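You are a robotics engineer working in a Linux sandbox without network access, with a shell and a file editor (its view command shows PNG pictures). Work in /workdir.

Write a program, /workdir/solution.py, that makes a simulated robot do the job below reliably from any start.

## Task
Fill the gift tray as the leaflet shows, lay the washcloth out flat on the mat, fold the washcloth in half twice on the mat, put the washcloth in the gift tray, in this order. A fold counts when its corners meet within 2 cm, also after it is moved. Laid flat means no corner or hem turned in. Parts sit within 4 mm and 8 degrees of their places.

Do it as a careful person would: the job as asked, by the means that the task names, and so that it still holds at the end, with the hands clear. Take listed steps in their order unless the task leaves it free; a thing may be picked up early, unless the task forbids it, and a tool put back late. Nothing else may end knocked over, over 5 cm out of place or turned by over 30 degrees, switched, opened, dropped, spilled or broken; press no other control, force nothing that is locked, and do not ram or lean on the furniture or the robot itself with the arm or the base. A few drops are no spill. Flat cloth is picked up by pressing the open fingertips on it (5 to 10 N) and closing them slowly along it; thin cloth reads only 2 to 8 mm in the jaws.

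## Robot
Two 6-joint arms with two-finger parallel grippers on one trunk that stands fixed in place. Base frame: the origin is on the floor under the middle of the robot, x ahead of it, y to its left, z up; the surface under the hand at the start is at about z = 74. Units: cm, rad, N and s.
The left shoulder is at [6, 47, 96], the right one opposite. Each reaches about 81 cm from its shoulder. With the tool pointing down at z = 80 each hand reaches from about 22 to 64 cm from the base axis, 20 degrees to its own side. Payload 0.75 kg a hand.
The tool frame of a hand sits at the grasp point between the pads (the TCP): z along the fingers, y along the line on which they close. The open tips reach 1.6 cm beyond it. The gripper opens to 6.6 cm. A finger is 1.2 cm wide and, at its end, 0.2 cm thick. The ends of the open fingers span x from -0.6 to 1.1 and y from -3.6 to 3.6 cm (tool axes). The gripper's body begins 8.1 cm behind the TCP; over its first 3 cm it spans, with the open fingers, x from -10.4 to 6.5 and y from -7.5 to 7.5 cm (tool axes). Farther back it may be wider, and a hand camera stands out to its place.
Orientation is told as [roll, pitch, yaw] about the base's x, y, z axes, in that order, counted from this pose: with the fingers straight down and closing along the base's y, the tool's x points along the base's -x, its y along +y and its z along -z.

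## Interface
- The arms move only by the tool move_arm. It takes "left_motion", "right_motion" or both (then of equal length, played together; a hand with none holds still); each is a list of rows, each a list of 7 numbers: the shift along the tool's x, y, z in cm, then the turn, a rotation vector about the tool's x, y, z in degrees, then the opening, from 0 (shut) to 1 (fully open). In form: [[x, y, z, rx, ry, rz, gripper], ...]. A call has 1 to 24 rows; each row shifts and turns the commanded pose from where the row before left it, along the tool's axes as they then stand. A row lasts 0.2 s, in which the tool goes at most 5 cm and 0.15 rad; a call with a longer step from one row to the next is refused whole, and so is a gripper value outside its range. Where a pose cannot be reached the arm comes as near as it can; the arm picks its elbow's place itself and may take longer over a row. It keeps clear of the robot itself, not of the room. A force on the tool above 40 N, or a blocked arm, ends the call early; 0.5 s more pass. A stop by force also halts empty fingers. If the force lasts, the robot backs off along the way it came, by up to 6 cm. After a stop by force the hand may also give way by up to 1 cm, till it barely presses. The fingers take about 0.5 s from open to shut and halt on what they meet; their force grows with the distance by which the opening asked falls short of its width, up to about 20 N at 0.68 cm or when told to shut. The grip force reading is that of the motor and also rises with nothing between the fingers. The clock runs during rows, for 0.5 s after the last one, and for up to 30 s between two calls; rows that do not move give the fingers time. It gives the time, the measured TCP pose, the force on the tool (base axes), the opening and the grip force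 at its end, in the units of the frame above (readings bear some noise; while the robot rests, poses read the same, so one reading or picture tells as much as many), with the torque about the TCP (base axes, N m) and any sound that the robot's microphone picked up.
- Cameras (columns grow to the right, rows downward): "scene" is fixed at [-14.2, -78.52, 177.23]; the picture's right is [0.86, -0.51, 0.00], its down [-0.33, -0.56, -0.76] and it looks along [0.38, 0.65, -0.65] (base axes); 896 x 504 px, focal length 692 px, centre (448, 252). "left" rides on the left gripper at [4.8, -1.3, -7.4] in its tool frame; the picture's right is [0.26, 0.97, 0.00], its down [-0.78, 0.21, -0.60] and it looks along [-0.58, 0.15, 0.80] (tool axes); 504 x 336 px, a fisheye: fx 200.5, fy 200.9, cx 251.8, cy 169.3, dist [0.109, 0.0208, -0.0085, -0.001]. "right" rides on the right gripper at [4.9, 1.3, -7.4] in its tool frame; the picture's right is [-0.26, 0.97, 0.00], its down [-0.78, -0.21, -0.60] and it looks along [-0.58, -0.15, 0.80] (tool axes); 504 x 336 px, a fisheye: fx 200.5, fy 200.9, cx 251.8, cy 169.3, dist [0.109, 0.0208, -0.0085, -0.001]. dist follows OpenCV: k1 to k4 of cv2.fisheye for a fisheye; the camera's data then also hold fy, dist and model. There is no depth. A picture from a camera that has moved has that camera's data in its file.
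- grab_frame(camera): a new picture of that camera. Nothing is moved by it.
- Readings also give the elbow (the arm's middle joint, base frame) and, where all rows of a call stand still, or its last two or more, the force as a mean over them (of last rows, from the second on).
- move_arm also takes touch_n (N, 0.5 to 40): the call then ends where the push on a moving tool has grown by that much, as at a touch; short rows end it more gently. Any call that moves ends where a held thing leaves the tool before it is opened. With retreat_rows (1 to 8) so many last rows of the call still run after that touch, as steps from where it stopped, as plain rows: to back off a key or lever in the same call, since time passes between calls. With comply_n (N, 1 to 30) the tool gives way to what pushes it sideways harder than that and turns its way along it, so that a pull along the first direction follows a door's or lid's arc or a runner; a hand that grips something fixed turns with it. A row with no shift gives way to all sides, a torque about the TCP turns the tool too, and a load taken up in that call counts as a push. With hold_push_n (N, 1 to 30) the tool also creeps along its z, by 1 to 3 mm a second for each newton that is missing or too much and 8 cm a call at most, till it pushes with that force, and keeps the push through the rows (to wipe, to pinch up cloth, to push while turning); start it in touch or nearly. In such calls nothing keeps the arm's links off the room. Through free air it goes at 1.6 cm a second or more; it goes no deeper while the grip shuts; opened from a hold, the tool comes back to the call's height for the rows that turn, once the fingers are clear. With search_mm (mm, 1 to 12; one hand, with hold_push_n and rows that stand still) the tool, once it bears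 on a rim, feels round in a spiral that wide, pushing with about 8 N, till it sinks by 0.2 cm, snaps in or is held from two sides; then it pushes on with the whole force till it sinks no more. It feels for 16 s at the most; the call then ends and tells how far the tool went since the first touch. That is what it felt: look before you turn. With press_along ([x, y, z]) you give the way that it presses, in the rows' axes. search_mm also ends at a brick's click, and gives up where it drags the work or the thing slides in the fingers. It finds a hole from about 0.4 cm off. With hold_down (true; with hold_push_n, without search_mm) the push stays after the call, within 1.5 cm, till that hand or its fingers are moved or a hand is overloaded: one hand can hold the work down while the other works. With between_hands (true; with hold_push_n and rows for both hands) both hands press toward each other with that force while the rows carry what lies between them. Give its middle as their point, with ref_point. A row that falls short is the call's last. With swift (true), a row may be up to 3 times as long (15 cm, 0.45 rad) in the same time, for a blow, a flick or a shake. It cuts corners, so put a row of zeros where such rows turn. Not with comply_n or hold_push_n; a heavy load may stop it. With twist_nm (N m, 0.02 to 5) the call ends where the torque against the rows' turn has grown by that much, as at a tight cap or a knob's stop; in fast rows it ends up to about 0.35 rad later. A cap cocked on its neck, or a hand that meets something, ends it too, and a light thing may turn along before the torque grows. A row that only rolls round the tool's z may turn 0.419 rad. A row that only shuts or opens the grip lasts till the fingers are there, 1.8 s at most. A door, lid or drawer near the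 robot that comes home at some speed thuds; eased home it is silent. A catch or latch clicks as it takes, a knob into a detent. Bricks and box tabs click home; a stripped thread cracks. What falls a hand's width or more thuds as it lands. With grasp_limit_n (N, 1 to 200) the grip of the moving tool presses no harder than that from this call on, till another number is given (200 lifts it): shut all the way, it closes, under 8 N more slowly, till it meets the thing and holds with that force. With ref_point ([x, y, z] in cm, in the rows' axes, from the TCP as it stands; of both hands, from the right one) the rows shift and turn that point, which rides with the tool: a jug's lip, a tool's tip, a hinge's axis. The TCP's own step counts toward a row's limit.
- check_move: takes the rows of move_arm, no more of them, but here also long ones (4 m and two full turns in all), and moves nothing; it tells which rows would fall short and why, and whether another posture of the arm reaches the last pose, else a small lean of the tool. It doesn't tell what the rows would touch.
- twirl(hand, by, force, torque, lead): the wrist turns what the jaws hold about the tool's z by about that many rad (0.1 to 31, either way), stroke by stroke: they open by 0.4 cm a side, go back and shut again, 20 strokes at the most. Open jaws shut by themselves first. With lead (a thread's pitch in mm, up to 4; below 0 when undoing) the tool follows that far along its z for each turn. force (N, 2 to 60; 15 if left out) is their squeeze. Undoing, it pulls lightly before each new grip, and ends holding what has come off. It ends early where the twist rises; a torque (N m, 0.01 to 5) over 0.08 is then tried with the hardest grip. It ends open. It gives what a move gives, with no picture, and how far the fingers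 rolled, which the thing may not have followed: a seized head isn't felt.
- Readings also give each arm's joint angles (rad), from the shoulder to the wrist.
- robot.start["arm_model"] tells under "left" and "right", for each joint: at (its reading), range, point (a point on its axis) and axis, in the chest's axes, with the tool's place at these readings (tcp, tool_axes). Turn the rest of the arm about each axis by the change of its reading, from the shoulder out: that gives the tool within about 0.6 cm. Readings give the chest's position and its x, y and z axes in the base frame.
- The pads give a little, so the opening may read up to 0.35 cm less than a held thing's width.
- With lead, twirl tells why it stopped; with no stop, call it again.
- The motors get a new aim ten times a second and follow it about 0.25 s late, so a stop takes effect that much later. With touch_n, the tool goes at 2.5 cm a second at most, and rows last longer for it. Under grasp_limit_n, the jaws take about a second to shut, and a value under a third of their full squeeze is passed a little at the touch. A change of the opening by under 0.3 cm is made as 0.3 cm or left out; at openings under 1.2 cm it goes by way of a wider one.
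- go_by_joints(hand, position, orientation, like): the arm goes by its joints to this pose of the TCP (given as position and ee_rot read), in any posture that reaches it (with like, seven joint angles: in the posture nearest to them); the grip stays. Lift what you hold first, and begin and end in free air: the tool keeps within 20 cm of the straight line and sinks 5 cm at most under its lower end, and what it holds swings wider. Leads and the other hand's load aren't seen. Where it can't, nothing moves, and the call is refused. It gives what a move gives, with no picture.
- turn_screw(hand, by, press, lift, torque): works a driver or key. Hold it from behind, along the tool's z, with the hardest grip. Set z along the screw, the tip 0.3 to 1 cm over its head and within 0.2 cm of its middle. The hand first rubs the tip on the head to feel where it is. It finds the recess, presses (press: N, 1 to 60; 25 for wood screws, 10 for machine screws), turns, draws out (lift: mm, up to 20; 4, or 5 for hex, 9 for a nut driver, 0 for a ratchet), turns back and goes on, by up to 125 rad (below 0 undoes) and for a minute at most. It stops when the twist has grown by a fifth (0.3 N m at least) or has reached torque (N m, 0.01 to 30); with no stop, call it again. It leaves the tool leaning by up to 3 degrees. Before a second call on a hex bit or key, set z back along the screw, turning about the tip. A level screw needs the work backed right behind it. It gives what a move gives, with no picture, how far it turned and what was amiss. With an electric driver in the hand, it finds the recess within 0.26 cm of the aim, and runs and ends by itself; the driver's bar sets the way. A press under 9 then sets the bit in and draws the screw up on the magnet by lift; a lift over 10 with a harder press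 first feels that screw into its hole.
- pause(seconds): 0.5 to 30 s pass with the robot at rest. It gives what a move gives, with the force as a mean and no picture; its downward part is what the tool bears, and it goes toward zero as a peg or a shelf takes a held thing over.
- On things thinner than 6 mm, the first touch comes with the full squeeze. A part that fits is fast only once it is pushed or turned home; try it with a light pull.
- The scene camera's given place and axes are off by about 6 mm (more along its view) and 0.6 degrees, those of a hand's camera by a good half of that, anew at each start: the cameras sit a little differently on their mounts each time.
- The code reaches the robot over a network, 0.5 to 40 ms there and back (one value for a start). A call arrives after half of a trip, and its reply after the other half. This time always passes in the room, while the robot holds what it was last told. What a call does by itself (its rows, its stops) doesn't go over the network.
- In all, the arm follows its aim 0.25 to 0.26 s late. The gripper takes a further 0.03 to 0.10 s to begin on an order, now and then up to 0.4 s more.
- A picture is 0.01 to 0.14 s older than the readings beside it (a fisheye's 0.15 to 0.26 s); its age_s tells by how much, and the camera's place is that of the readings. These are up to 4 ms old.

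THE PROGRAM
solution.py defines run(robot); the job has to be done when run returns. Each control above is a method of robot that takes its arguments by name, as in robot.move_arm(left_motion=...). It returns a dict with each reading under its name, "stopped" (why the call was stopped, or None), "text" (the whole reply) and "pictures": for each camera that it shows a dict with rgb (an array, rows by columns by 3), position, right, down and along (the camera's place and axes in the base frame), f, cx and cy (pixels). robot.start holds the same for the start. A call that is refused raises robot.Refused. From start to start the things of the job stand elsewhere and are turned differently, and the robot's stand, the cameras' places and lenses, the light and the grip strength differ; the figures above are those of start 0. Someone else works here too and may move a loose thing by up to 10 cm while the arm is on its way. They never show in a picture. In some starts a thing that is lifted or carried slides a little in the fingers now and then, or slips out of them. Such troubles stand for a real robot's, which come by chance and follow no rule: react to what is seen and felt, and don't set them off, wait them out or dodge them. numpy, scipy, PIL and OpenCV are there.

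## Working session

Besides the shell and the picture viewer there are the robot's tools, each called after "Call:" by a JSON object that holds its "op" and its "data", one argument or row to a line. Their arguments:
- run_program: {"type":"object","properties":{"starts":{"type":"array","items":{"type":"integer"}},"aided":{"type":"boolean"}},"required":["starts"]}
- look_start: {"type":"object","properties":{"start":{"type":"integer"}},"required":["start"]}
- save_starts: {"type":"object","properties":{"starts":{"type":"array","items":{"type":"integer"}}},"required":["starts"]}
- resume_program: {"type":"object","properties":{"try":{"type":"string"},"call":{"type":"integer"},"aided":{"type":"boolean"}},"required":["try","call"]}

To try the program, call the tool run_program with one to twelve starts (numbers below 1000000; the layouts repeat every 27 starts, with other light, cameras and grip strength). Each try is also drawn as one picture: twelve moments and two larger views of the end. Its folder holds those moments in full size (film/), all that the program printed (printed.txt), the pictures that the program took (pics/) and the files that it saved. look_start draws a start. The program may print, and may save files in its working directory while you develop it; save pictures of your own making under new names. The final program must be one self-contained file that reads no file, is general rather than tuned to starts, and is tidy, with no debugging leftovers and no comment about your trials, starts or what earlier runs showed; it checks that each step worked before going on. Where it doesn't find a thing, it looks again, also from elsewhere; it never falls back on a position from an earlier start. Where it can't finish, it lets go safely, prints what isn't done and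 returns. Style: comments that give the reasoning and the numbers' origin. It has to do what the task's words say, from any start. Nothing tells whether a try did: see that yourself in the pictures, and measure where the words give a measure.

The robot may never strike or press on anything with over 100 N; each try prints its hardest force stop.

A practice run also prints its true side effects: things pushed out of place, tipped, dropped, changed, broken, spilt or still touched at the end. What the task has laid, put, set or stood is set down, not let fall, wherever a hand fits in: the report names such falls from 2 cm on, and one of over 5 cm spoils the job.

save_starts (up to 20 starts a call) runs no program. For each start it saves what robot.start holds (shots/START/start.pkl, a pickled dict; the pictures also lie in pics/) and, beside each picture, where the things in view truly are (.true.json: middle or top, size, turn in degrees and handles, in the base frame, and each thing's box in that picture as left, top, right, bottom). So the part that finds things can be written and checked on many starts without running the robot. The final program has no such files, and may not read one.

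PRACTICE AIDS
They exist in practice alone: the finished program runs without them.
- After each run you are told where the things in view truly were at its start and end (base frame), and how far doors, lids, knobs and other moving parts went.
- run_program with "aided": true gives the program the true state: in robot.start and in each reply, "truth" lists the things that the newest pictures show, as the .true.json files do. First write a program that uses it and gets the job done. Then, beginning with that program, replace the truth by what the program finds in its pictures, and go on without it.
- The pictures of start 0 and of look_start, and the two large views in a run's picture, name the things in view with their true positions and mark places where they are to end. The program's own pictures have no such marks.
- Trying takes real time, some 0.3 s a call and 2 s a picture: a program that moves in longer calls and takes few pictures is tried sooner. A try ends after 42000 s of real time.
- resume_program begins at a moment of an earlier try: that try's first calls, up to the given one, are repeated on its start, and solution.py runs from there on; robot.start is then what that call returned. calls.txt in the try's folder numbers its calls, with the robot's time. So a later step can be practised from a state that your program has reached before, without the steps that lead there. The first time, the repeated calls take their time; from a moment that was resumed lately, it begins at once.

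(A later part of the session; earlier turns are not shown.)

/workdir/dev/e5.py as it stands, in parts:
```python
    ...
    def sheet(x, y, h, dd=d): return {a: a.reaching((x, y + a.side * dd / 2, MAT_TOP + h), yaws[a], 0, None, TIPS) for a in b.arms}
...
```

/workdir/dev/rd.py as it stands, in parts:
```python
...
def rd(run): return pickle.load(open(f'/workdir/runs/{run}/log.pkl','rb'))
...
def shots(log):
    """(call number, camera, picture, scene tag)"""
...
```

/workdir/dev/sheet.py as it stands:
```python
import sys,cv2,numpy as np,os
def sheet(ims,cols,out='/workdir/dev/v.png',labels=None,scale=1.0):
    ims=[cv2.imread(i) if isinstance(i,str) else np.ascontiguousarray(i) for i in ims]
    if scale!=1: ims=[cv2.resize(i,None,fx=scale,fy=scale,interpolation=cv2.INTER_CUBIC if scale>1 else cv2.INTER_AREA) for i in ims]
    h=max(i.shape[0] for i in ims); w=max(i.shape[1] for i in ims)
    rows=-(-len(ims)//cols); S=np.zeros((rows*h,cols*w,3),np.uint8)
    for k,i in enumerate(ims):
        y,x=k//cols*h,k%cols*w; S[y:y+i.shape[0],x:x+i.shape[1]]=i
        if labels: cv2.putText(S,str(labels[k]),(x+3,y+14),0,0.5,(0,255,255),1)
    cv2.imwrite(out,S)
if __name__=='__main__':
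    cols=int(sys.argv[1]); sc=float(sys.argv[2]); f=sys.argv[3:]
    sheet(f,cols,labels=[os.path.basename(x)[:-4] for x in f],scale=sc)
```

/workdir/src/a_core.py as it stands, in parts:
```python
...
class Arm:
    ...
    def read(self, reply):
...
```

```bash
cd /workdir && cat dev/s.py && python3 dev/s.py 024_start277 0 400 . | cut -c1-200 | head -230
```

```text
exec(open('/workdir/dev/rd.py').read())
run=sys.argv[1]; lo=int(sys.argv[2]) if len(sys.argv)>2 else 0; hi=int(sys.argv[3]) if len(sys.argv)>3 else 99999; g=sys.argv[4] if len(sys.argv)>4 else ''
import re
for n,k,r in rd(run):
    if n=='note' and k['tag']=='say' and lo<=k['n']<=hi and re.search(g,k['text']):
        t=re.sub(r'\s+',' ',k['text']).replace('[ ','[')
        if 'Traceback' in t: t=t[-250:]
        if 'vs truth' in t: print('  |T',t[9:],end='')
        else: print(f"\n[{k['n']} t{k['time']:.0f}]",t[:330],end='')
print()

[36 t33] audit stock tray 0.06,0.06,-0.14,0d | insert -0.04,-0.03,-0.05,0d | card r 0.00,0.02,-0.01,-1d | card 0.00,0.01,-0.01,-1d | soap 0.01,-0.06,-0.22,-0d | candle 0.01,0.08,-0.21,0d | bottle -0.0
[36 t33] tray shift [0. -15. 0.]
[39 t47] refit tray [0.01 0.01 0. 0. -0. -0.05] 0.86 147  |T  [0.07 0.08 -0.14] -0.0
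[43 t53] take tray [0.11 0.09 0.17] [-0.5 -0.8 1.2]
[44 t54] width 0.56 24.1
[56 t74] refit card rest [0.11 0.04 -0.13 -0.01 -0.13 0.21] 0.82 106  |T  [0.12 0.06 -0.13] -0.5
[58 t79] take card rest [0.01 -0.21 0.25] [0.4 -0.6 0.2]
[59 t80] width 3.12 24.2
[63 t84] refit card rest held [0.01 0.14 0.12 -0.11 0.11 -0.18] 0.63 61  |T  [0.03 0.05 0. ] 0.1
[64 t86] set down card rest [0.08 -0.11 0.12 0. -0. -0. ] [-0.4 1.7 13.8]
[69 t94] refit insert [-0.13 -0.02 0.04 0.11 0.08 0.18] 0.88 229  |T  [-0.16 -0.05 -0.01] 0.3
[72 t98] STOP stopped in row 5 (left hand): the force on the tool changed by as much as was asked; the commanded pose now lies on the row's line, as far along as the tool got
[83 t123] refit insert [-0.01 0.05 0.01 -0.09 -0.09 -0.09] 0.91 343  |T  [-0.08 0.07 0.01] -0.2
[87 t127] take insert [0.2 -0.21 0.47] [-2.2 2.2 1.8]
[88 t128] width 5.76 24.0
[92 t133] refit insert held [0.18 0.14 0.02 -0.25 -0.89 0.1 ] 0.82 281  |T  [-0.06 0.04 0.05] 0.2
[93 t134] set down insert [-0.05 -0.06 0. -0. -0. 0. ] [-3.1 7.7 8.7]
[106 t153] refit insert [-0.04 0.07 0.05 -0.14 -0.08 0.22] 0.93 340  |T  [-0.12 0.06 0.05] 0.1
[110 t157] STOP stopped in row 5 (right hand): the force on the tool changed by as much as was asked; the commanded pose now lies on the row's line, as far along as the tool got
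[110 t157] take insert [-0.18 0.31 -0.95] [-0.7 -0.3 0.7]
[111 t158] LOST the right hand missed the insert
[126 t180] refit insert [-0.09 0.1 -0.01 -0.11 -0.12 -0.03] 0.91 335  |T  [-0.12 0.04 0.07] 0.1
[129 t183] take insert [0. -0.14 -0.04] [-0.8 -1.4 0.2]
[130 t184] width 5.76 23.4
[134 t190] refit insert held [0.03 0.07 -0.08 -0.19 0.27 -0.1 ] 0.91 312  |T  [-0.04 0.09 -0.12] 0.3
[134 t190] refit tray [0.02 0.03 0. -0. 0. 0.07] 0.89 175  |T  [-0. 0.09 -0.11] 0.3
[137 t193] way [-1. 1. 0.]
[138 t194] sweep [0.28 -0.28 -0.01] [0.36 -0.34 0.32 -4.55 -3.31 -0.2 ] [0.2 -0.6 2.1]
[139 t196] sweep [0.28 0.5 0.07] [0.33 0.07 0.21 -4.71 -3.19 0.03] [0.6 -1.6 -0.6]
[140 t196] sweep [0.28 0.9 -0.04] [0.38 0.53 0.18 -4.62 -3.37 -0.61] [0.8 -3.3 0.9]
[141 t197] sweep [0.28 1.1 -0.51] [0.36 0.69 -0.21 -4.68 -3.24 -0.78] [-1.9 -2.9 2.4]
[142 t199] sweep [-0.5 0.79 -0.46] [-0.34 0.96 -0.45 0.05 -3.14 0.11] [3.9 1.2 -2.4]
[143 t201] sweep [-0.75 1.04 -1.04] [-0.5 1.06 -0.77 -0.05 -3.7 -0.14] [1.5 -0.8 -0.2]
[144 t202] sweep [-0.5 1.06 -1.1 ] [-0.6 1.14 -0.93 0.14 0.17 0.05] [-4.4 0.6 -0.9]
[145 t204] sweep [-0.6 1.14 -2.3 ] [-0.36 1.06 -1.91 -0.25 -0.55 -0.09] [0.9 0.8 5.8]
[152 t210] seated insert [-0.07 0.02 0.04 -0.28 0.1 -0.02] 0.84
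[152 t210] refit insert [-0.08 0.03 0.04 -0.14 0.08 -0. ] 0.8 296  |T  [-0.01 0.09 -0.07] 0.3
[155 t215] refit card rest [-0.08 -0.02 0.05 -0.16 -0.11 -0.14] 0.81 91  |T  [0.07 0.01 -0.05] 0.2
[157 t219] take card [0.04 0.13 0.24] [0.2 0.2 0.8]
[158 t220] width 0.2 23.9
[162 t226] refit card held [0.09 0.07 -0.19 0.49 -1.45 0.07] 0.6 55  |T  [0.23 0.06 -0.36] 0.6
[162 t226] refit insert [0.02 -0.01 -0.04 -0.08 -0.04 -0.09] 0.9 235  |T  [0.01 0.08 -0.11] 0.2
[166 t230] way [-1. -1. 0.]
[167 t231] sweep [0.28 0.28 -0.01] [0.45 0.3 0.23 11.85 -6.32 -0.63] [1.6 -0.2 1.8]
[168 t233] sweep [0.28 -0.5 -0.02] [0.51 -0.38 0.25 12. -6.28 0. ] [-1.9 0.6 0. ]
[169 t235] sweep [0.28 -0.7 -0.54] [0.77 -0.53 0.13 12.18 -6.98 0.01] [1.3 -0.2 6.9]
[170 t237] sweep [-0.5 -0.63 -0.12] [-0.27 -0.67 0.04 -0.09 -6.31 0.12] [2.7 0.3 0. ]
[171 t239] sweep [-0.75 -0.88 -0.86] [-0.08 -0.74 -0.17 0.35 -7.31 -0.12] [1.8 0.8 7.7]
[172 t240] sweep [-1. -1.13 -1.16] [-0.08 -0.87 -0.28 -0.03 -7.52 0.43] [3.4 2.3 8.7]
[175 t242] refit card held [-0.45 0. -0.05 0.26 7.73 0.13] 0.73 64  |T  [0.12 0.02 -0.51] 0.9
[178 t244] refit card held [0.07 -0.03 -0.15 0.01 0.04 0.18] 0.81 71  |T  [0.31 -0.01 -0.71] 0.6
[178 t244] refit insert [-0.04 0.01 0.01 -0.03 -0.06 0.07] 0.89 247  |T  [-0.03 0.09 -0.1 ] 0.3
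[181 t247] way [1. 1. 0.]
[182 t249] sweep [-0.28 -0.28 -0.01] [-0.35 -0.29 0.12 -12.02 5.91 -0.16] [0.3 -0.3 0.3]
[183 t251] sweep [-0.28 0.5 -0.13] [-0.11 0.84 -0.07 -11.23 5.69 -0.42] [-1.3 -0.3 0.2]
[184 t252] sweep [-0.28 0.7 -0.54] [-0.12 0.63 -0.3 -11.94 5.77 0.17] [-0.4 0.3 3.2]
[185 t255] sweep [0.5 0.73 -0.55] [0.57 0.88 -0.48 -0.08 5.79 0.1 ] [0.5 0.5 -1. ]
[186 t256] sweep [0.75 0.98 -0.86] [0.91 1. -0.57 0.3 5.54 0.12] [-3.7 0.1 3.4]
[187 t258] sweep [0.91 1. -1.1 ] [1.38 0.95 -0.47 -0.04 -0.77 -0.18] [2.3 -0.4 5.5]
[188 t259] sweep [1.38 0.95 -2. ] [1.81 1.01 -0.86 0.04 -1.29 0.1 ] [-9.8 -2.3 20.5]
[191 t262] refit card held [-0.19 -0.02 0.01 0.11 3.22 0.27] 0.79 69  |T  [0.2 0.04 -0.89] 0.6
[194 t264] refit card held [0.04 -0.01 -0.08 0.13 0.1 0. ] 0.8 70  |T  [0.34 -0.02 -0.99] 1.4
[194 t264] refit insert [0.11 0.03 -0. 0. 0.04 -0.1 ] 0.9 252  |T  [-0.02 0.11 -0.1 ] 0.2
[196 t266] way [1. -1. 0.]
[197 t267] sweep [-0.28 0.28 -0.01] [-0.27 0.26 0.02 11.86 5.93 -0.1 ] [0.3 1.1 1.3]
[198 t269] sweep [-0.28 -0.5 -0.23] [-0.15 -0.51 -0.06 11.92 5.41 0.07] [0.8 0.8 1.4]
[199 t270] sweep [-0.28 -0.7 -0.54] [-0.37 -0.63 -0.41 11.96 5.97 -0.04] [-2.4 0.7 -0.8]
[200 t272] sweep [0.5 -0.73 -0.66] [0.56 -0.9 -0.54 0.07 5.79 -0.3 ] [-1.2 -0.2 0.6]
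[201 t272] sweep [0.75 -0.98 -0.86] [0.82 -0.98 -0.69 -0.33 5.79 0.86] [-2.3 -0.2 0.1]
[202 t274] sweep [0.82 -0.98 -1.1 ] [0.86 -0.95 -0.76 -0.13 -0.14 0.09] [3.7 0.1 1.5]
[203 t275] sweep [0.86 -0.95 -2. ] [1.11 -1.01 -0.98 -0.19 -1.17 0.07] [-5.7 0.9 21.5]
[206 t278] refit card held [-0.14 -0.01 -0.04 0. 2.61 0.13] 0.76 65  |T  [0.35 -0.03 -1.03] 1.4
[209 t280] refit card held [0.03 -0.01 -0.07 0.07 0.12 -0.17] 0.78 66  |T  [0.46 -0.04 -1.14] 1.1
[209 t280] refit insert [0. 0.03 0.04 0.28 0.18 -0.09] 0.91 260  |T  [-0.02 0.15 -0.06] 0.1
[212 t283] way [-1. 1. 0.]
[213 t285] sweep [0.28 -0.28 -0.01] [0.16 -0.2 -0.01 -12.01 -5.98 0.3 ] [-0.7 -1. 0.3]
[214 t287] sweep [0.28 0.5 -0.26] [0.22 0.36 -0.2 -12.04 -5.9 -0.15] [-1.8 -0.4 0.8]
[215 t288] sweep [0.28 0.7 -0.54] [0.44 0.74 -0.44 -11.88 -6.28 -0.21] [-2.1 -0.7 0.2]
[216 t290] sweep [-0.5 0.84 -0.69] [-0.58 0.96 -0.58 -0.14 -6.02 0.08] [2.9 0.8 -0.6]
[217 t292] sweep [-0.75 1.09 -0.86] [-0.6 0.96 -0.61 -0.17 -6.52 -0.04] [1.8 -0.7 5.9]
[218 t293] sweep [-0.6 0.96 -1.1 ] [-0.66 1.12 -0.96 0.16 -0.11 0.05] [-2.1 0. 0.1]
[219 t294] sweep [-0.66 1.12 -2. ] [-0.31 1.05 -1.15 -0.11 -1.06 -0.13] [-6.3 -0.2 20.7]
[222 t297] refit card held [-0.15 -0.01 -0.04 -0.02 2.49 0.01] 0.76 63  |T  [0.48 -0.04 -1.25] 0.9
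[225 t299] refit card held [0.01 -0.01 -0.03 0.02 0.28 -0.14] 0.8 66  |T  [0.59 -0.12 -1.21] 1.0
[225 t299] refit insert [0. -0.01 0.01 0.32 0.2 0. ] 0.91 265  |T  [-0.02 0.14 -0.05] 0.1
[227 t302] way [-1. -1. 0.]
[228 t303] sweep [0.28 0.28 -0.01] [0.25 0.17 0.15 11.76 -5.93 -0.23] [-2. 0.2 0.9]
[229 t305] sweep [0.28 -0.5 -0.1 ] [0.34 -0.69 0.03 11.61 -6.19 -0.08] [-1.6 1.8 0.5]
[230 t306] sweep [0.28 -0.7 -0.54] [0.29 -0.83 -0.31 11.77 -6.02 -0.05] [-2.3 0.6 0.4]
[231 t308] sweep [-0.5 -0.93 -0.56] [-0.61 -1.1 -0.43 -0.2 -5.93 -0.21] [3.3 0.2 -0.7]
[232 t309] sweep [-0.75 -1.18 -0.86] [-0.86 -1.17 -0.73 0.15 -5.96 0.06] [-0.6 0.4 0.8]
[233 t311] sweep [-0.86 -1.17 -1.1 ] [-0.87 -1.1 -0.91 0.24 -0.38 0.14] [-1.9 0.1 -0.3]
[234 t312] sweep [-0.87 -1.1 -2. ] [-0.3 -1.22 -1.23 -0.18 -1.15 -0.09] [-5.5 0.2 11.6]
[241 t318] refit insert [0.35 -0.16 -0.02 0. 0.09 -4.06] 0.25 68  |T  [-0.32 -1.08 -0.05] 0.1
[241 t318] seated card [-0.02 0. -0.14 -0.07 -0.05 -0.1 ] 0.3
[247 t325] refit insert [0.37 0.5 0.04 0.08 -0.06 4.82] 0.37 107  |T  [-0.32 -1.08 -0.05] 0.1
[247 t325] seated card [-0.02 0.23 -0.11 -0.55 -0.89 0.07] 0.27
[247 t325] LOST the card is not in its seat
[253 t333] refit insert [0. 0. 0. 0. 0. 0.] 0.0 0  |T  [-0.1 0.19 -0.03] 0.4
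[253 t333] refit insert [0.09 -0.09 -0.05 -0.15 -0.01 -0.22] 0.92 325  |T  [0. 0.1 -0.08] 0.1
[280 t365] refit tray [-0.02 0.07 -0. 0. 0. 0.14] 0.93 217
[283 t370] take card [-0.14 -0.05 -0.29] [0.9 -0.3 1. ]
[284 t371] width 0.0 18.9
[286 t374] LOST the right hand missed the card
[292 t381] refit insert [0. 0. 0. 0. 0. 0.] 0.0 0  |T  [-0.08 0.19 -0.06] 0.3
[292 t381] refit insert [0.07 -0.07 -0.02 -0.11 -0.04 -0.29] 0.92 377  |T  [-0. 0.12 -0.08] 0.1
[319 t412] refit tray [-0.03 0.06 -0. 0. 0. 0.2 ] 0.93 221
[323 t417] take card [-0.27 0.14 -0.15] [0.9 0.5 1.6]
[324 t418] width 0.0 18.7
[326 t420] LOST the right hand missed the card
[332 t428] refit insert [0. 0. 0. 0. 0. 0.] 0.0 0  |T  [-0.1 0.17 -0.06] 0.4
[332 t428] refit insert [0.08 -0.08 -0.03 -0.14 -0.02 -0.35] 0.94 374  |T  [-0.01 0.1 -0.09] 0.0
[359 t461] refit card [-0.23 0.04 0.02 -0.05 0.07 2.87] 0.16 27
[359 t461] LOST the card is no longer where it was
[386 t494] refit card [-0.12 -0.16 -0.03 -0.04 0.11 -6.74] 0.13 19
[386 t494] LOST the card is no longer where it was
```

```bash
cd /workdir && cat dev/tt.py dev/rd.py dev/log.py && python3 dev/tt.py 024_start277 card insert 155 250 | cut -c1-170
```

```text
exec(open('/workdir/dev/rd.py').read())
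# true pose of a part in its host per call: tt.py RUN part host lo hi
run,part,host,lo,hi=sys.argv[1:6]; C=calls(rd(run)); tr={}
nm={s.name.split()[-1]:TN[s.name] for s in SHAPES}
for i,(n,k,r) in enumerate(C):
    tr={**tr,**tdict(r.get('truth'))}
    if int(lo)<=i+1<=int(hi) and n=='move_arm':
        a,b=tr[nm[part]],tr[nm[host]]; e=apply(inv(upright(*b['centre'],b['yaw'])),a['centre'])
        print(i+1,e.round(2),'yaw',round(wrap(a['yaw']-b['yaw']),1),'tilt',a.get('tilt'),'| host',b['centre'],b['yaw'],b.get('tilt'),'F',r['right_contact_force'],'w',r['right_gripper_width'],'z',r['right_position'][2])
import sys,pickle,glob; sys.path.insert(0,'/workdir/dev')
import os,time
SRC=sorted(glob.glob('/workdir/src/[a-y]_*.py'))
exec(''.join(open(f).read() for f in SRC))
from sheet import sheet
np.set_printoptions(precision=2,suppress=True,linewidth=200)
def rd(run): return pickle.load(open(f'/workdir/runs/{run}/log.pkl','rb'))
def calls(log): return [e for e in log if e[0] not in ('note','start')]
def tdict(tr): return {a['name']+('_goal' if 'top' in a and a['name']=='gift tray' else ''):a for a in tr or []}
def views(log, final=True, only=None):
    """Views of a log; calibration pictures get the final calibration"""
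    st=log[0][2]; arms={h:Arm(h,st) for h in ('left','right')}; out=[]; tr=tdict(st.get('truth'))
    cal=[k for n,k,r in log if n=='note' and k['tag']=='cal']
    for n,k,r in log:
        if r.get('truth'): tr={**tr,**tdict(r['truth'])}
        if n=='grab_frame': pic=r['pictures'][k['camera']]
        if n=='note' and k['tag']=='view' and (only is None or k['n'] in only):
            a=arms[k['arm']]; a.q=k['q']; a.errors=k['errors']; a.mounts=k['mounts']; a.width=k['width']
            if final and cal and k['n']<=cal[0]['n']: a.errors=cal[0]['errors'][a.name]; a.mounts=cal[0]['mounts'][a.name]
            v=View(pic,a.tool@a.mount(),a); v.balance(k['colour']); v.truth=tr; v.n=k['n']; v.width=a.width; out.append(v)
    return out
def bgr(v): return np.uint8(v.rgb[:,:,::-1]).copy()
def TPv(v,name): a=v.truth[name]; return upright(*a['centre'],a.get('yaw',0))
def rectify(v,F,xr,yr,res,z=0):
    X,Y=np.meshgrid(np.arange(xr[0],xr[1],res),np.arange(yr[1],yr[0],-res))
    uv=v.project(apply(F,np.stack([X,Y,np.full_like(X,z)],-1))).astype(np.float32)
    return cv2.remap(bgr(v),uv[...,0],uv[...,1],cv2.INTER_CUBIC)
def says(run, grep=''):
    for n,k,r in rd(run):
        if n=='note' and k['tag']=='say' and grep in k['text']: print(f"[{k['n']} t{k['time']:.0f}]",k['text'])
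def shots(log):
    """(call number, camera, picture, scene tag)"""
    out=[]; n=0
    for i,(nm,k,r) in enumerate(log):
        if nm in('note','start'): continue
        n+=1
        if nm=='grab_frame':
            nx=log[i+1][1] if i+1<len(log) else {}
            out.append((n,k['camera'],r['pictures'][k['camera']],nx.get('name','')))
    return out
def crop(p,P,half=130):
    C=inv(camera_pose(p)); c=apply(C,P); u=np.array([p['cx'],p['cy']])+p['f']*c[:2]/c[2]; h=int(half*140/c[2])
    im=cv2.getRectSubPix(np.ascontiguousarray(p['rgb'][:,:,::-1]),(3*h,2*h),tuple(map(float,u))); return cv2.resize(im,(504,336),interpolation=cv2.INTER_CUBIC)
def film(run,lo=0,hi=9999,cams=('scene','left','right'),cols=5,scale=0.75,P=(40,0,85),half=130,out='/workdir/dev/v.png',show=True):
    S=[s for s in shots(rd(run)) if lo<=s[0]<=hi and s[1] in cams]
    ims=[crop(p,P,half) if c=='scene' else p['rgb'][:,:,::-1] for n,c,p,t in S]; lab=[f'{run[-2:]} {n} {c[0]} {t}' for n,c,p,t in S]
    if show: sheet(ims,cols,labels=lab,scale=scale,out=out)
    return ims,lab
TN={'tray':'gift tray','insert':'wooden insert','candle':'lavender candle','bottle':'bath salts bottle','lip balm':'lip balm','soap':'honey soap','card':'gift card','card rest':'card rest'}
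SHAPES=[TRAY,INSERT,CANDLE,BOTTLE,BALM,SOAP,CARD,REST]
def calG(log):
    cal=[k for n,k,r in log if n=='note' and k['tag']=='cal'][0]
    for n,k,r in log:
        t=tdict(r.get('truth'))
        if 'mat' in t: return cal['mat']@inv(upright(*t['mat']['top'],0))
def truepose(tr,sh,G):
    a=tr[TN[sh.name]]; return G@upright(*a['centre'],a['yaw'])@pose((0,0,-a['size'][2]/2))


# ---- development only: logging wrapper ----
import pickle, traceback, time
np.set_printoptions(precision=2, suppress=True, linewidth=200)
class Logged:
    def __init__(s, robot):
        s.r = robot; s.start = robot.start; s.Refused = robot.Refused; s.log = [('start', {}, robot.start)]
        s.truth = {a['name'] + ('_goal' if 'top' in a and a['name'] == 'gift tray' else ''): a for a in robot.start.get('truth') or []}
        s.time = 0; s.n = 0
    def __getattr__(s, name):
        f = getattr(s.r, name)
        def g(**k):
            r = f(**k); s.n += 1; s.log.append((name, k, r)); s.time = r.get('time', s.time)
            for a in r.get('truth') or []:
                s.truth[a['name'] + ('_goal' if 'top' in a and a['name'] == 'gift tray' else '')] = a
            if r.get('stopped'): s.note('say', text='STOP ' + str(r['stopped']))
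            if 'out of reach' in r['text']: s.note('say', text='SHORT ' + str([l for l in r['text'].split(chr(10)) if 'out of reach' in l]))
            return r
        return g
    def note(s, tag, **k): s.log.append(('note', dict(tag=tag, n=s.n, time=s.time, **k), {}))
    def save(s): pickle.dump(s.log, open('log.pkl', 'wb'))
LOG = None
_look = Body.look
def _logged_look(self, arm):
    v = _look(self, arm)
    LOG.note('view', arm=arm.name, q=v.q, errors=arm.errors.copy(), mounts=list(arm.mounts), width=arm.width, camera=v.camera, tool=v.tool, colour=self.table_colour[arm.name])
    return v
Body.look = _logged_look
def say(*a): LOG.note('say', text=' '.join(map(str, a)))
def logged(main):
    def run(robot):
        global LOG
        LOG = Logged(robot); t0 = time.time()
        try: main(LOG)
        except Exception as e: LOG.note('say', text=traceback.format_exc()); print('EXC', repr(e))
        finally:
            LOG.save(); print('sim', LOG.time, 'real', round(time.time() - t0), 'cpu', round(time.process_time()))
    return run
def TP(name):
    a = LOG.truth[name]; return upright(*a['centre'], a.get('yaw', 0))
156 [-10.63  47.52   2.4 ] yaw -81.0 tilt 2 | host [43.7, -47.7, 76.0] -1.0 0 F [-2.6, -1.8, 0.7] w 3.0 z 84.05
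157 [-10.63  47.52   2.4 ] yaw -81.0 tilt 2 | host [43.7, -47.7, 76.0] -1.0 0 F [0.2, 0.2, 0.8] w 3.0 z 79.72
158 [-10.53  47.52   2.4 ] yaw -82.0 tilt 2 | host [43.7, -47.7, 76.0] -1.0 0 F [-1.7, -2.0, 1.2] w 0.2 z 79.62
159 [-10.43  47.43   4.5 ] yaw -81.0 tilt 3 | host [43.7, -47.7, 76.0] -1.0 0 F [-0.3, 0.5, -0.8] w 0.2 z 81.63
160 [-1.1   5.68  7.9 ] yaw 0.0 tilt 2 | host [43.7, -47.7, 76.0] -1.0 0 F [2.9, 0.7, -0.4] w 0.2 z 84.92
163 [-1.22  0.98  6.8 ] yaw -1.0 tilt 13 | host [43.7, -47.7, 76.0] -1.0 0 F [3.1, -0.3, -0.4] w 0.2 z 83.71
164 [-1.22  1.08  6.2 ] yaw -1.0 tilt 13 | host [43.7, -47.7, 76.0] -1.0 0 F [0.4, -0.4, 0.5] w 0.2 z 83.2
165 [-1.22  0.98  6.3 ] yaw 0.0 tilt 13 | host [43.7, -47.7, 76.0] -1.0 0 F [-3.1, 0.6, 0.3] w 0.2 z 83.22
166 [-0.92  1.08  6.4 ] yaw -1.0 tilt 14 | host [43.7, -47.7, 76.0] -1.0 0 F [-1.4, 0.4, 0.0] w 0.2 z 83.31
167 [-1.12  1.18  5.4 ] yaw -1.0 tilt 13 | host [43.7, -47.7, 76.0] -1.0 0 F [1.6, -0.2, 1.8] w 0.2 z 82.33
168 [-1.11  0.48  5.4 ] yaw -1.0 tilt 13 | host [43.7, -47.7, 76.0] -1.0 0 F [-1.9, 0.6, 0.0] w 0.2 z 82.35
169 [-0.91  0.38  5.3 ] yaw -1.0 tilt 14 | host [43.7, -47.7, 76.0] -1.0 0 F [1.3, -0.2, 6.9] w 0.2 z 82.22
170 [-1.92  0.97  5.3 ] yaw 0.0 tilt 6 | host [43.7, -47.7, 76.0] -1.0 0 F [2.7, 0.3, 0.0] w 0.2 z 82.3
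171 [-1.72  0.97  5.1 ] yaw 0.0 tilt 2 | host [43.7, -47.7, 76.0] -1.0 0 F [1.8, 0.8, 7.7] w 0.2 z 82.08
172 [-1.72  0.87  5.  ] yaw 0.0 tilt 1 | host [43.7, -47.7, 76.0] -1.0 0 F [3.4, 2.3, 8.7] w 0.2 z 81.97
173 [-1.61  0.47  7.  ] yaw 0.0 tilt 1 | host [43.7, -47.7, 76.0] -1.0 0 F [-0.9, -0.6, -1.5] w 0.2 z 83.97
176 [-1.    5.68  8.2 ] yaw 0.0 tilt 2 | host [43.7, -47.7, 76.0] -1.0 0 F [-1.2, -0.4, -1.5] w 0.2 z 85.15
179 [-0.94  2.38  7.3 ] yaw -1.0 tilt 13 | host [43.7, -47.7, 76.0] -1.0 0 F [-2.3, -0.8, 0.8] w 0.2 z 84.31
180 [-1.04  2.38  6.4 ] yaw -1.0 tilt 14 | host [43.7, -47.7, 76.0] -1.0 0 F [1.2, 0.1, 0.8] w 0.2 z 83.37
181 [-1.14  2.38  6.3 ] yaw -1.0 tilt 14 | host [43.7, -47.7, 76.0] -1.0 0 F [0.9, 0.4, 0.6] w 0.2 z 83.3
182 [-1.24  2.38  5.6 ] yaw -1.0 tilt 14 | host [43.7, -47.7, 76.0] -1.0 0 F [0.3, -0.3, 0.3] w 0.2 z 82.58
183 [-1.06  3.38  5.4 ] yaw -1.0 tilt 13 | host [43.7, -47.7, 76.0] -1.0 0 F [-1.3, -0.3, 0.2] w 0.2 z 82.4
184 [-1.06  3.28  5.2 ] yaw -1.0 tilt 14 | host [43.7, -47.7, 76.0] -1.0 0 F [-0.4, 0.3, 3.2] w 0.2 z 82.16
185 [-0.45  2.69  5.1 ] yaw 0.0 tilt 2 | host [43.8, -47.7, 76.0] -1.0 0 F [0.5, 0.5, -1.0] w 0.2 z 82.03
186 [-0.15  2.8   5.1 ] yaw 0.0 tilt 1 | host [43.8, -47.7, 76.0] -1.0 0 F [-3.7, 0.1, 3.4] w 0.2 z 81.94
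187 [-0.15  2.7   5.2 ] yaw -1.0 tilt 3 | host [43.8, -47.7, 76.0] -1.0 0 F [2.3, -0.4, 5.5] w 0.2 z 82.06
188 [0.15 2.8  5.  ] yaw 0.0 tilt 1 | host [43.8, -47.7, 76.0] -1.0 0 F [-9.8, -2.3, 20.5] w 0.2 z 81.67
189 [0.25 2.9  7.4 ] yaw 0.0 tilt 1 | host [43.8, -47.7, 76.0] -1.0 0 F [-0.2, 0.0, -1.1] w 0.2 z 84.07
192 [-1.5   5.77  8.4 ] yaw -1.0 tilt 2 | host [43.8, -47.7, 76.0] -1.0 0 F [2.1, 0.7, -0.1] w 0.2 z 85.11
195 [-1.22  1.18  7.5 ] yaw -1.0 tilt 11 | host [43.8, -47.7, 76.0] -1.0 0 F [-3.0, 0.0, 0.7] w 0.2 z 84.11
196 [-1.42  1.18  6.6 ] yaw 0.0 tilt 12 | host [43.8, -47.7, 76.0] -1.0 0 F [-0.4, 0.2, 0.7] w 0.2 z 83.22
197 [-1.32  1.18  5.8 ] yaw -1.0 tilt 12 | host [43.8, -47.7, 76.0] -1.0 0 F [0.3, 1.1, 1.3] w 0.2 z 82.46
198 [-1.21  0.38  5.7 ] yaw 0.0 tilt 11 | host [43.8, -47.7, 76.0] -1.0 0 F [0.8, 0.8, 1.4] w 0.2 z 82.38
199 [-1.41  0.28  5.4 ] yaw 0.0 tilt 12 | host [43.8, -47.7, 76.0] -1.0 0 F [-2.4, 0.7, -0.8] w 0.2 z 82.03
200 [-0.52  0.99  5.4 ] yaw -1.0 tilt 4 | host [43.8, -47.7, 76.0] -1.0 0 F [-1.2, -0.2, 0.6] w 0.2 z 82.05
201 [-0.22  0.9   5.2 ] yaw 0.0 tilt 4 | host [43.8, -47.7, 76.0] -1.0 0 F [-2.3, -0.2, 0.1] w 0.2 z 81.9
202 [-0.62  0.89  5.1 ] yaw -1.0 tilt 3 | host [43.8, -47.7, 76.0] -1.0 0 F [3.7, 0.1, 1.5] w 0.2 z 81.84
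203 [-0.52  0.89  5.  ] yaw -1.0 tilt 1 | host [43.8, -47.7, 76.0] -1.0 0 F [-5.7, 0.9, 21.5] w 0.2 z 81.62
204 [-0.52  0.89  7.5 ] yaw -1.0 tilt 1 | host [43.8, -47.7, 76.0] -1.0 0 F [-0.3, -0.9, -1.5] w 0.2 z 84.19
207 [-1.7   5.87  8.4 ] yaw -1.0 tilt 2 | host [43.8, -47.7, 76.0] -1.0 0 F [2.1, -0.2, -0.8] w 0.2 z 85.09
210 [-2.05  2.66  7.5 ] yaw 0.0 tilt 15 | host [43.8, -47.7, 76.0] -1.0 0 F [1.6, -0.7, -1.0] w 0.2 z 84.28
211 [-1.95  2.67  6.7 ] yaw 0.0 tilt 15 | host [43.8, -47.7, 76.0] -1.0 0 F [-0.6, -0.1, 0.8] w 0.2 z 83.51
212 [-1.75  2.67  6.8 ] yaw 0.0 tilt 15 | host [43.8, -47.7, 76.0] -1.0 0 F [-1.3, -0.2, 1.6] w 0.2 z 83.57
213 [-1.95  2.67  5.9 ] yaw 1.0 tilt 15 | host [43.8, -47.7, 76.0] -1.0 0 F [-0.7, -1.0, 0.3] w 0.2 z 82.65
214 [-1.86  3.27  5.7 ] yaw 0.0 tilt 15 | host [43.8, -47.7, 76.0] -1.0 0 F [-1.8, -0.4, 0.8] w 0.2 z 82.47
215 [-1.66  3.57  5.4 ] yaw 0.0 tilt 16 | host [43.8, -47.7, 76.0] -1.0 0 F [-2.1, -0.7, 0.2] w 0.2 z 82.22
216 [-2.65  2.85  5.4 ] yaw -1.0 tilt 8 | host [43.8, -47.7, 76.0] -1.0 0 F [2.9, 0.8, -0.6] w 0.2 z 82.11
217 [-2.75  2.85  5.4 ] yaw -1.0 tilt 8 | host [43.8, -47.7, 76.0] -1.0 0 F [1.8, -0.7, 5.9] w 0.2 z 82.07
218 [-2.25  2.96  5.1 ] yaw -1.0 tilt 2 | host [43.8, -47.7, 76.0] -1.0 0 F [-2.1, 0.0, 0.1] w 0.2 z 81.78
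219 [-2.05  2.96  5.  ] yaw -1.0 tilt 1 | host [43.8, -47.7, 76.0] -1.0 0 F [-6.3, -0.2, 20.7] w 0.2 z 81.59
220 [-2.05  3.06  7.9 ] yaw -1.0 tilt 1 | host [43.8, -47.7, 76.0] -1.0 0 F [-0.6, 0.5, -1.3] w 0.2 z 84.59
223 [-1.8   5.87  8.7 ] yaw -1.0 tilt 2 | host [43.8, -47.7, 76.0] -1.0 0 F [-0.4, -0.2, -2.5] w 0.2 z 85.3
226 [-1.92  1.17  7.6 ] yaw -2.0 tilt 13 | host [43.8, -47.7, 76.0] -1.0 0 F [2.3, -0.2, -1.1] w 0.2 z 84.19
227 [-2.02  1.16  6.9 ] yaw -2.0 tilt 14 | host [43.8, -47.7, 76.0] -1.0 0 F [0.4, 0.7, 1.1] w 0.2 z 83.51
228 [-1.92  1.17  6.2 ] yaw -2.0 tilt 14 | host [43.8, -47.7, 76.0] -1.0 0 F [-2.0, 0.2, 0.9] w 0.2 z 82.78
229 [-1.9   0.27  6.1 ] yaw -2.0 tilt 14 | host [43.8, -47.7, 76.0] -1.0 0 F [-1.6, 1.8, 0.5] w 0.2 z 82.67
230 [-1.9   0.17  5.7 ] yaw -2.0 tilt 14 | host [43.8, -47.7, 76.0] -1.0 0 F [-2.3, 0.6, 0.4] w 0.2 z 82.33
231 [-2.82  0.85  5.7 ] yaw -1.0 tilt 8 | host [43.8, -47.7, 76.0] -1.0 0 F [3.3, 0.2, -0.7] w 0.2 z 82.32
232 [-3.01  0.75  5.4 ] yaw -1.0 tilt 8 | host [43.8, -47.7, 76.0] -1.0 0 F [-0.6, 0.4, 0.8] w 0.2 z 82.01
233 [-2.61  0.75  5.3 ] yaw -1.0 tilt 3 | host [43.8, -47.7, 76.0] -1.0 0 F [-1.9, 0.1, -0.3] w 0.2 z 81.9
234 [-2.11  0.76  5.  ] yaw -1.0 tilt 1 | host [43.8, -47.7, 76.0] -1.0 0 F [-5.5, 0.2, 11.6] w 0.2 z 81.58
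235 [-2.1   0.26  5.  ] yaw -1.0 tilt 7 | host [43.8, -47.7, 76.0] -1.0 0 F [0.2, 1.3, 0.0] w 1.6 z 81.59
236 [-2.07 -1.64  4.3 ] yaw -1.0 tilt 39 | host [43.8, -47.7, 76.0] -1.0 0 F [1.8, -0.2, -0.7] w 1.6 z 87.14
239 [-2.3  -5.64  1.  ] yaw -2.0 tilt 134 | host [43.8, -47.7, 76.0] -1.0 0 F [-0.3, 0.8, -2.0] w 1.6 z 89.39
242 [-2.3  -5.64  1.  ] yaw -2.0 tilt 134 | host [43.8, -47.7, 76.0] -1.0 0 F [-2.0, 0.4, -1.1] w 6.58 z 93.5
245 [-2.3  -5.64  1.  ] yaw -2.0 tilt 134 | host [43.8, -47.7, 76.0] -1.0 0 F [3.5, 0.6, -0.3] w 6.58 z 92.65
248 [-2.3  -5.64  1.  ] yaw -2.0 tilt 134 | host [43.8, -47.7, 76.0] -1.0 0 F [-2.0, 1.7, -1.1] w 6.58 z 98.1
```

```bash
cd /workdir && python3 dev/s.py 024_start274 0 400 . | cut -c1-220 | head -150
```

```text
[36 t33] audit stock tray 0.02,-0.07,0.01,0d | insert 0.03,-0.02,-0.04,-0d | card r -0.07,-0.04,-0.00,-0d | card -0.07,-0.04,-0.00,-0d | soap -0.02,-0.01,-0.28,-0d | candle -0.11,-0.03,-0.30,0d | bottle -0.08,-0.06,-0.17
[36 t33] tray shift [-9. 0. 0.]
[39 t48] refit tray [0. -0. 0. -0. 0. 0.02] 0.84 110  |T  [0.02 -0.07 0.02] 0.0
[42 t53] take tray [-0.37 -0.22 -0.02] [0.1 0.9 1.2]
[43 t54] width 0.55 32.7
[55 t72] refit insert [0.01 0.05 0. -0.15 -0.24 -0.1 ] 0.96 345  |T  [0.04 0.03 -0.04] -0.4
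[59 t76] take insert [-0.11 -0.16 0.02] [-0.2 0.4 1.7]
[60 t78] width 5.74 32.7
[65 t85] refit insert held [0.01 0.15 0.01 0.16 0.09 0.01] 0.85 281  |T  [-0.02 0.12 -0.15] -0.4
[66 t86] set down insert [0.02 0.1 0.06 -0.01 -0. 0.01] [-0.2 3.9 11.6]
[79 t104] refit insert [-0.05 -0.24 0.22 0.66 -0.36 0.17] 0.81 284
[81 t107] take insert [0.26 0.12 0.4 ] [0.4 0.3 0.7]
[82 t108] width 5.74 33.2
[84 t111] STOP stopped in row 5 (right hand): the held thing left the tool; the commanded pose is now the measured one
[84 t111] LOST the insert slipped out of the right hand
[99 t132] refit insert [0.06 0.02 0.08 0.51 -0.33 -0.09] 0.85 294
[103 t136] take insert [-0.11 -0.08 -0.28] [0.8 1.3 0.9]
[104 t137] width 5.74 33.7
[106 t142] STOP stopped in row 18 (right hand): the held thing left the tool; the commanded pose is now the measured one
[106 t142] LOST the insert slipped out of the right hand
[121 t161] refit insert [-0.07 -0.14 0.42 0.01 0.11 -1.38] 0.33 104
[121 t161] LOST the insert is no longer where it was
[142 t188] refit insert [0.03 0.08 0.15 0.06 0.08 0.65] 0.3 93
[142 t188] LOST the insert is no longer where it was
[163 t215] refit insert [0.11 0.08 0.25 0.22 -0.08 1.47] 0.3 96
[163 t215] LOST the insert is no longer where it was
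[175 t232] sist(things[shape], lambda: self.pack(shape)) ~~~~~~~~~~~~^^^^^^^^^^^^^^^^^^^^^^^^^^^^^^^^^^^^^^^^^ File "solution.py", line 1557, in persist raise Trouble(f"the {thing.name} could not be handled") <run_path>.
```

```bash
cd /workdir && ls runs/024_start274 runs/024_start274/film && sed -n 78,110p runs/024_start274/calls.txt | cut -c1-200; python3 dev/tt.py 024_start274 insert tray 78 125 | cut -c1-170; cat dev/t_film.py
```

```text
runs/024_start274:
calls.txt
film
film.png
log.pkl
pics
printed.txt
solution.py

runs/024_start274/film:
00_0s.png
01_16s.png
02_28s.png
03_58s.png
04_78s.png
05_92s.png
06_111s.png
07_124s.png
08_152s.png
09_183s.png
10_207s.png
11_232s.png
78 104.0 s pause
79 104.0 s grab_frame
80 104.9 s move_arm
81 106.6 s move_arm
82 108.3 s move_arm
83 109.2 s move_arm
84 110.9 s move_arm
85 113.8 s move_arm
86 114.8 s pause
87 114.8 s grab_frame
88 117.5 s move_arm
89 118.5 s pause
90 118.6 s grab_frame
91 123.0 s move_arm
92 124.0 s pause
93 124.0 s grab_frame
94 126.8 s move_arm
95 127.9 s pause
96 127.9 s grab_frame
97 131.1 s move_arm
98 132.1 s pause
99 132.2 s grab_frame
100 133.0 s move_arm
101 133.7 s move_arm
102 134.5 s move_arm
103 135.8 s move_arm
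104 137.0 s move_arm
105 137.9 s move_arm
106 142.5 s move_arm
107 144.9 s move_arm
108 145.9 s pause
109 146.0 s grab_frame
110 148.7 s move_arm
80 [ -0.36 -34.9    0.4 ] yaw 67.0 tilt 3 | host [45.9, -30.7, 75.2] -151.0 0 F [-1.1, -2.6, 1.5] w 6.55 z 79.37
81 [ -0.36 -34.9    0.4 ] yaw 67.0 tilt 3 | host [45.9, -30.7, 75.2] -151.0 0 F [0.4, 0.3, 0.7] w 6.55 z 77.5
82 [ -0.14 -34.91   0.4 ] yaw 67.0 tilt 3 | host [45.9, -30.7, 75.2] -151.0 0 F [1.0, -0.5, 6.1] w 5.74 z 77.43
83 [ -0.05 -34.96   1.4 ] yaw 67.0 tilt 2 | host [45.9, -30.7, 75.2] -151.0 0 F [-0.4, 0.1, -2.9] w 5.74 z 78.41
84 [  0.97 -35.18   0.4 ] yaw 68.0 tilt 3 | host [45.9, -30.7, 75.2] -151.0 0 F [0.7, 0.5, -1.8] w 0.0 z 86.93
85 [  0.97 -35.18   0.4 ] yaw 68.0 tilt 3 | host [45.9, -30.7, 75.2] -151.0 0 F [-1.8, -2.6, -1.3] w 6.55 z 99.28
88 [  0.97 -35.18   0.4 ] yaw 68.0 tilt 3 | host [45.9, -30.7, 75.2] -151.0 0 F [0.7, 3.1, -0.7] w 6.55 z 97.09
91 [  0.97 -35.18   0.4 ] yaw 68.0 tilt 3 | host [45.9, -30.7, 75.2] -151.0 0 F [-3.7, -0.7, -1.4] w 6.55 z 99.01
94 [  0.97 -35.18   0.4 ] yaw 68.0 tilt 3 | host [45.9, -30.7, 75.2] -151.0 0 F [1.6, 1.0, 0.0] w 6.55 z 97.48
97 [  0.97 -35.18   0.4 ] yaw 68.0 tilt 3 | host [45.9, -30.7, 75.2] -151.0 0 F [0.6, 0.1, 0.9] w 6.55 z 81.65
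100 [  0.97 -35.18   0.4 ] yaw 68.0 tilt 3 | host [45.9, -30.7, 75.2] -151.0 0 F [0.7, 1.3, -0.1] w 6.55 z 79.72
101 [  0.97 -35.18   0.4 ] yaw 68.0 tilt 3 | host [45.9, -30.7, 75.2] -151.0 0 F [0.5, -0.4, 1.5] w 6.55 z 79.44
102 [  0.97 -35.18   0.4 ] yaw 68.0 tilt 3 | host [45.9, -30.7, 75.2] -151.0 0 F [0.3, -0.1, 1.1] w 6.55 z 79.42
103 [  0.97 -35.18   0.4 ] yaw 68.0 tilt 3 | host [45.9, -30.7, 75.2] -151.0 0 F [0.8, 1.3, 0.9] w 6.55 z 78.1
104 [  0.93 -35.04   0.4 ] yaw 68.0 tilt 3 | host [45.9, -30.7, 75.2] -151.0 0 F [-2.2, 0.2, 6.2] w 5.74 z 78.05
105 [  1.05 -35.23   1.2 ] yaw 68.0 tilt 3 | host [45.9, -30.7, 75.2] -151.0 0 F [0.4, -0.4, -3.0] w 5.74 z 78.87
106 [ 7.26 -0.94  2.3 ] yaw 17.0 tilt 9 | host [45.9, -30.7, 75.2] -151.0 0 F [-2.7, -0.8, -0.8] w 0.0 z 88.28
107 [ 7.26 -0.94  2.3 ] yaw 17.0 tilt 9 | host [45.9, -30.7, 75.2] -151.0 0 F [-3.2, -0.4, 0.2] w 6.59 z 98.54
110 [ 7.26 -0.94  2.3 ] yaw 17.0 tilt 9 | host [45.9, -30.7, 75.2] -151.0 0 F [2.2, 1.3, -0.6] w 6.59 z 97.53
113 [ 7.26 -0.94  2.3 ] yaw 17.0 tilt 9 | host [45.9, -30.7, 75.2] -151.0 0 F [-3.1, -0.5, -0.4] w 6.59 z 98.48
116 [ 7.26 -0.94  2.3 ] yaw 17.0 tilt 9 | host [45.9, -30.7, 75.2] -151.0 0 F [2.2, 0.6, 0.4] w 6.59 z 97.38
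119 [ 7.26 -0.94  2.3 ] yaw 17.0 tilt 9 | host [45.9, -30.7, 75.2] -151.0 0 F [0.3, 0.5, 1.1] w 6.59 z 81.63
122 [ 7.26 -0.94  2.3 ] yaw 17.0 tilt 9 | host [45.9, -30.7, 75.2] -151.0 0 F [-3.7, -0.5, -1.2] w 6.59 z 98.58
125 [ 7.26 -0.94  2.3 ] yaw 17.0 tilt 9 | host [45.9, -30.7, 75.2] -151.0 0 F [2.4, 1.4, 0.5] w 6.59 z 97.45
exec(open('/workdir/dev/rd.py').read())
log=rd(sys.argv[1]); lo,hi=(int(a) for a in sys.argv[2:4]) if len(sys.argv)>2 else (0,9999); S=[s for s in shots(log) if lo<=s[0]<=hi]
ims=[];lab=[]
st=[k for n,k,r in log if n=='note' and k['tag']=='state']
for s in S[:16]:
    k=[k for k in st if k['n']<=s[0]]
    ims.append(crop(s[2],k[-1]['C'].mean(0)-(0,0,4),half=55) if s[1]=='scene' else s[2]['rgb'][:,:,::-1]); lab.append(f'{s[0]} {k[-1]["name"] if k else ""}')
sheet(ims,4,labels=lab,scale=0.8)
```

View /workdir/runs/024_start274/film.png

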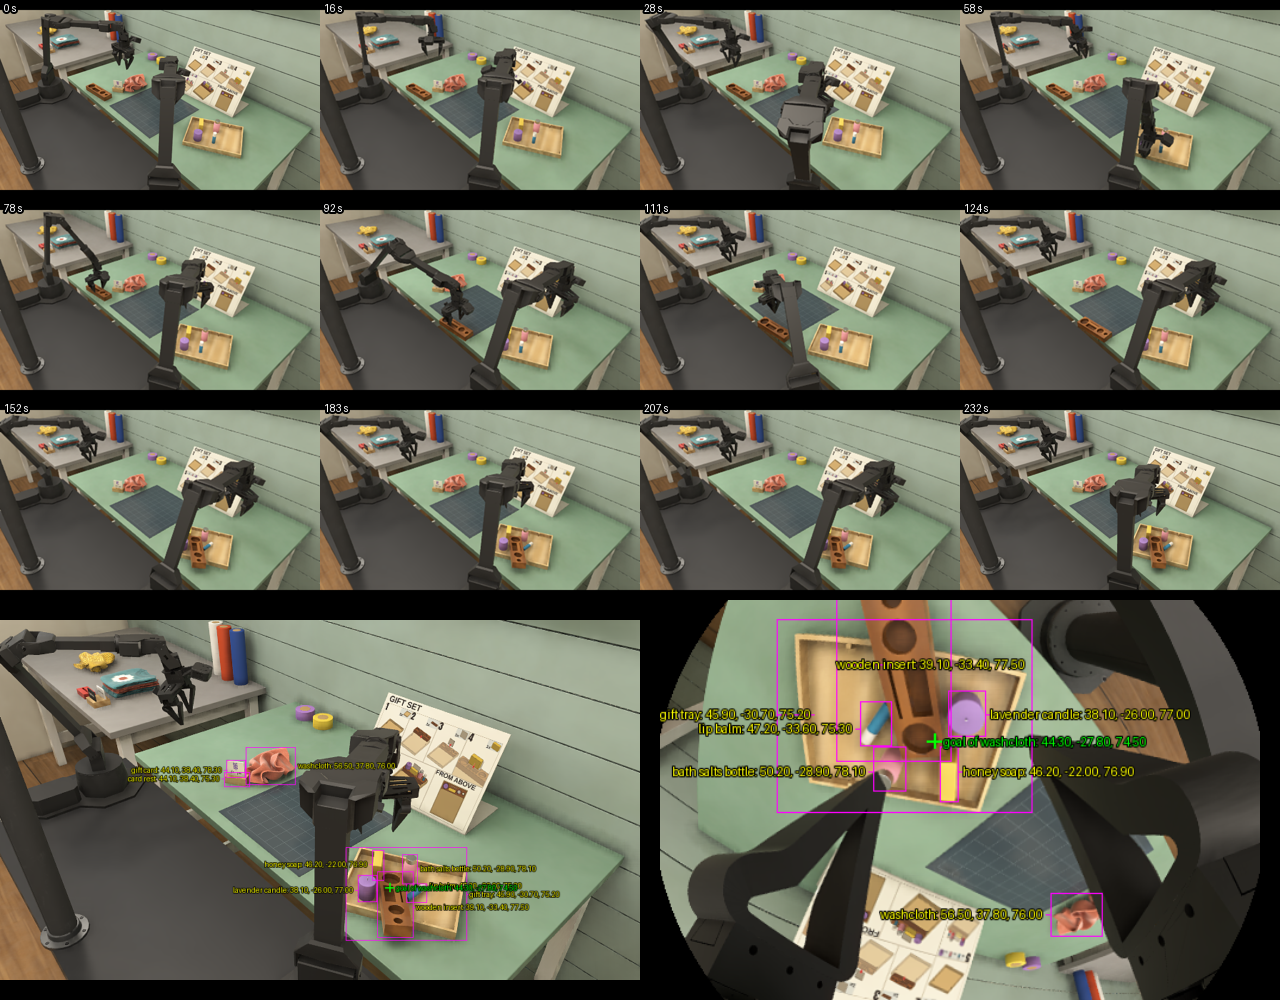

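```bash
cd /workdir && cat > dev/t_pics.py <<'E'
exec(open('/workdir/dev/rd.py').read())
log=rd(sys.argv[1]); ns=[int(a) for a in sys.argv[2:]]
S=[s for s in shots(log) if s[0] in ns]
sheet([s[2]['rgb'][:,:,::-1] for s in S],2 if len(S)<5 else 3,labels=[str(s[0]) for s in S],scale=1.0)
E
python3 dev/t_pics.py 024_start274 79 109 115 121
```

```text
(no output)
```

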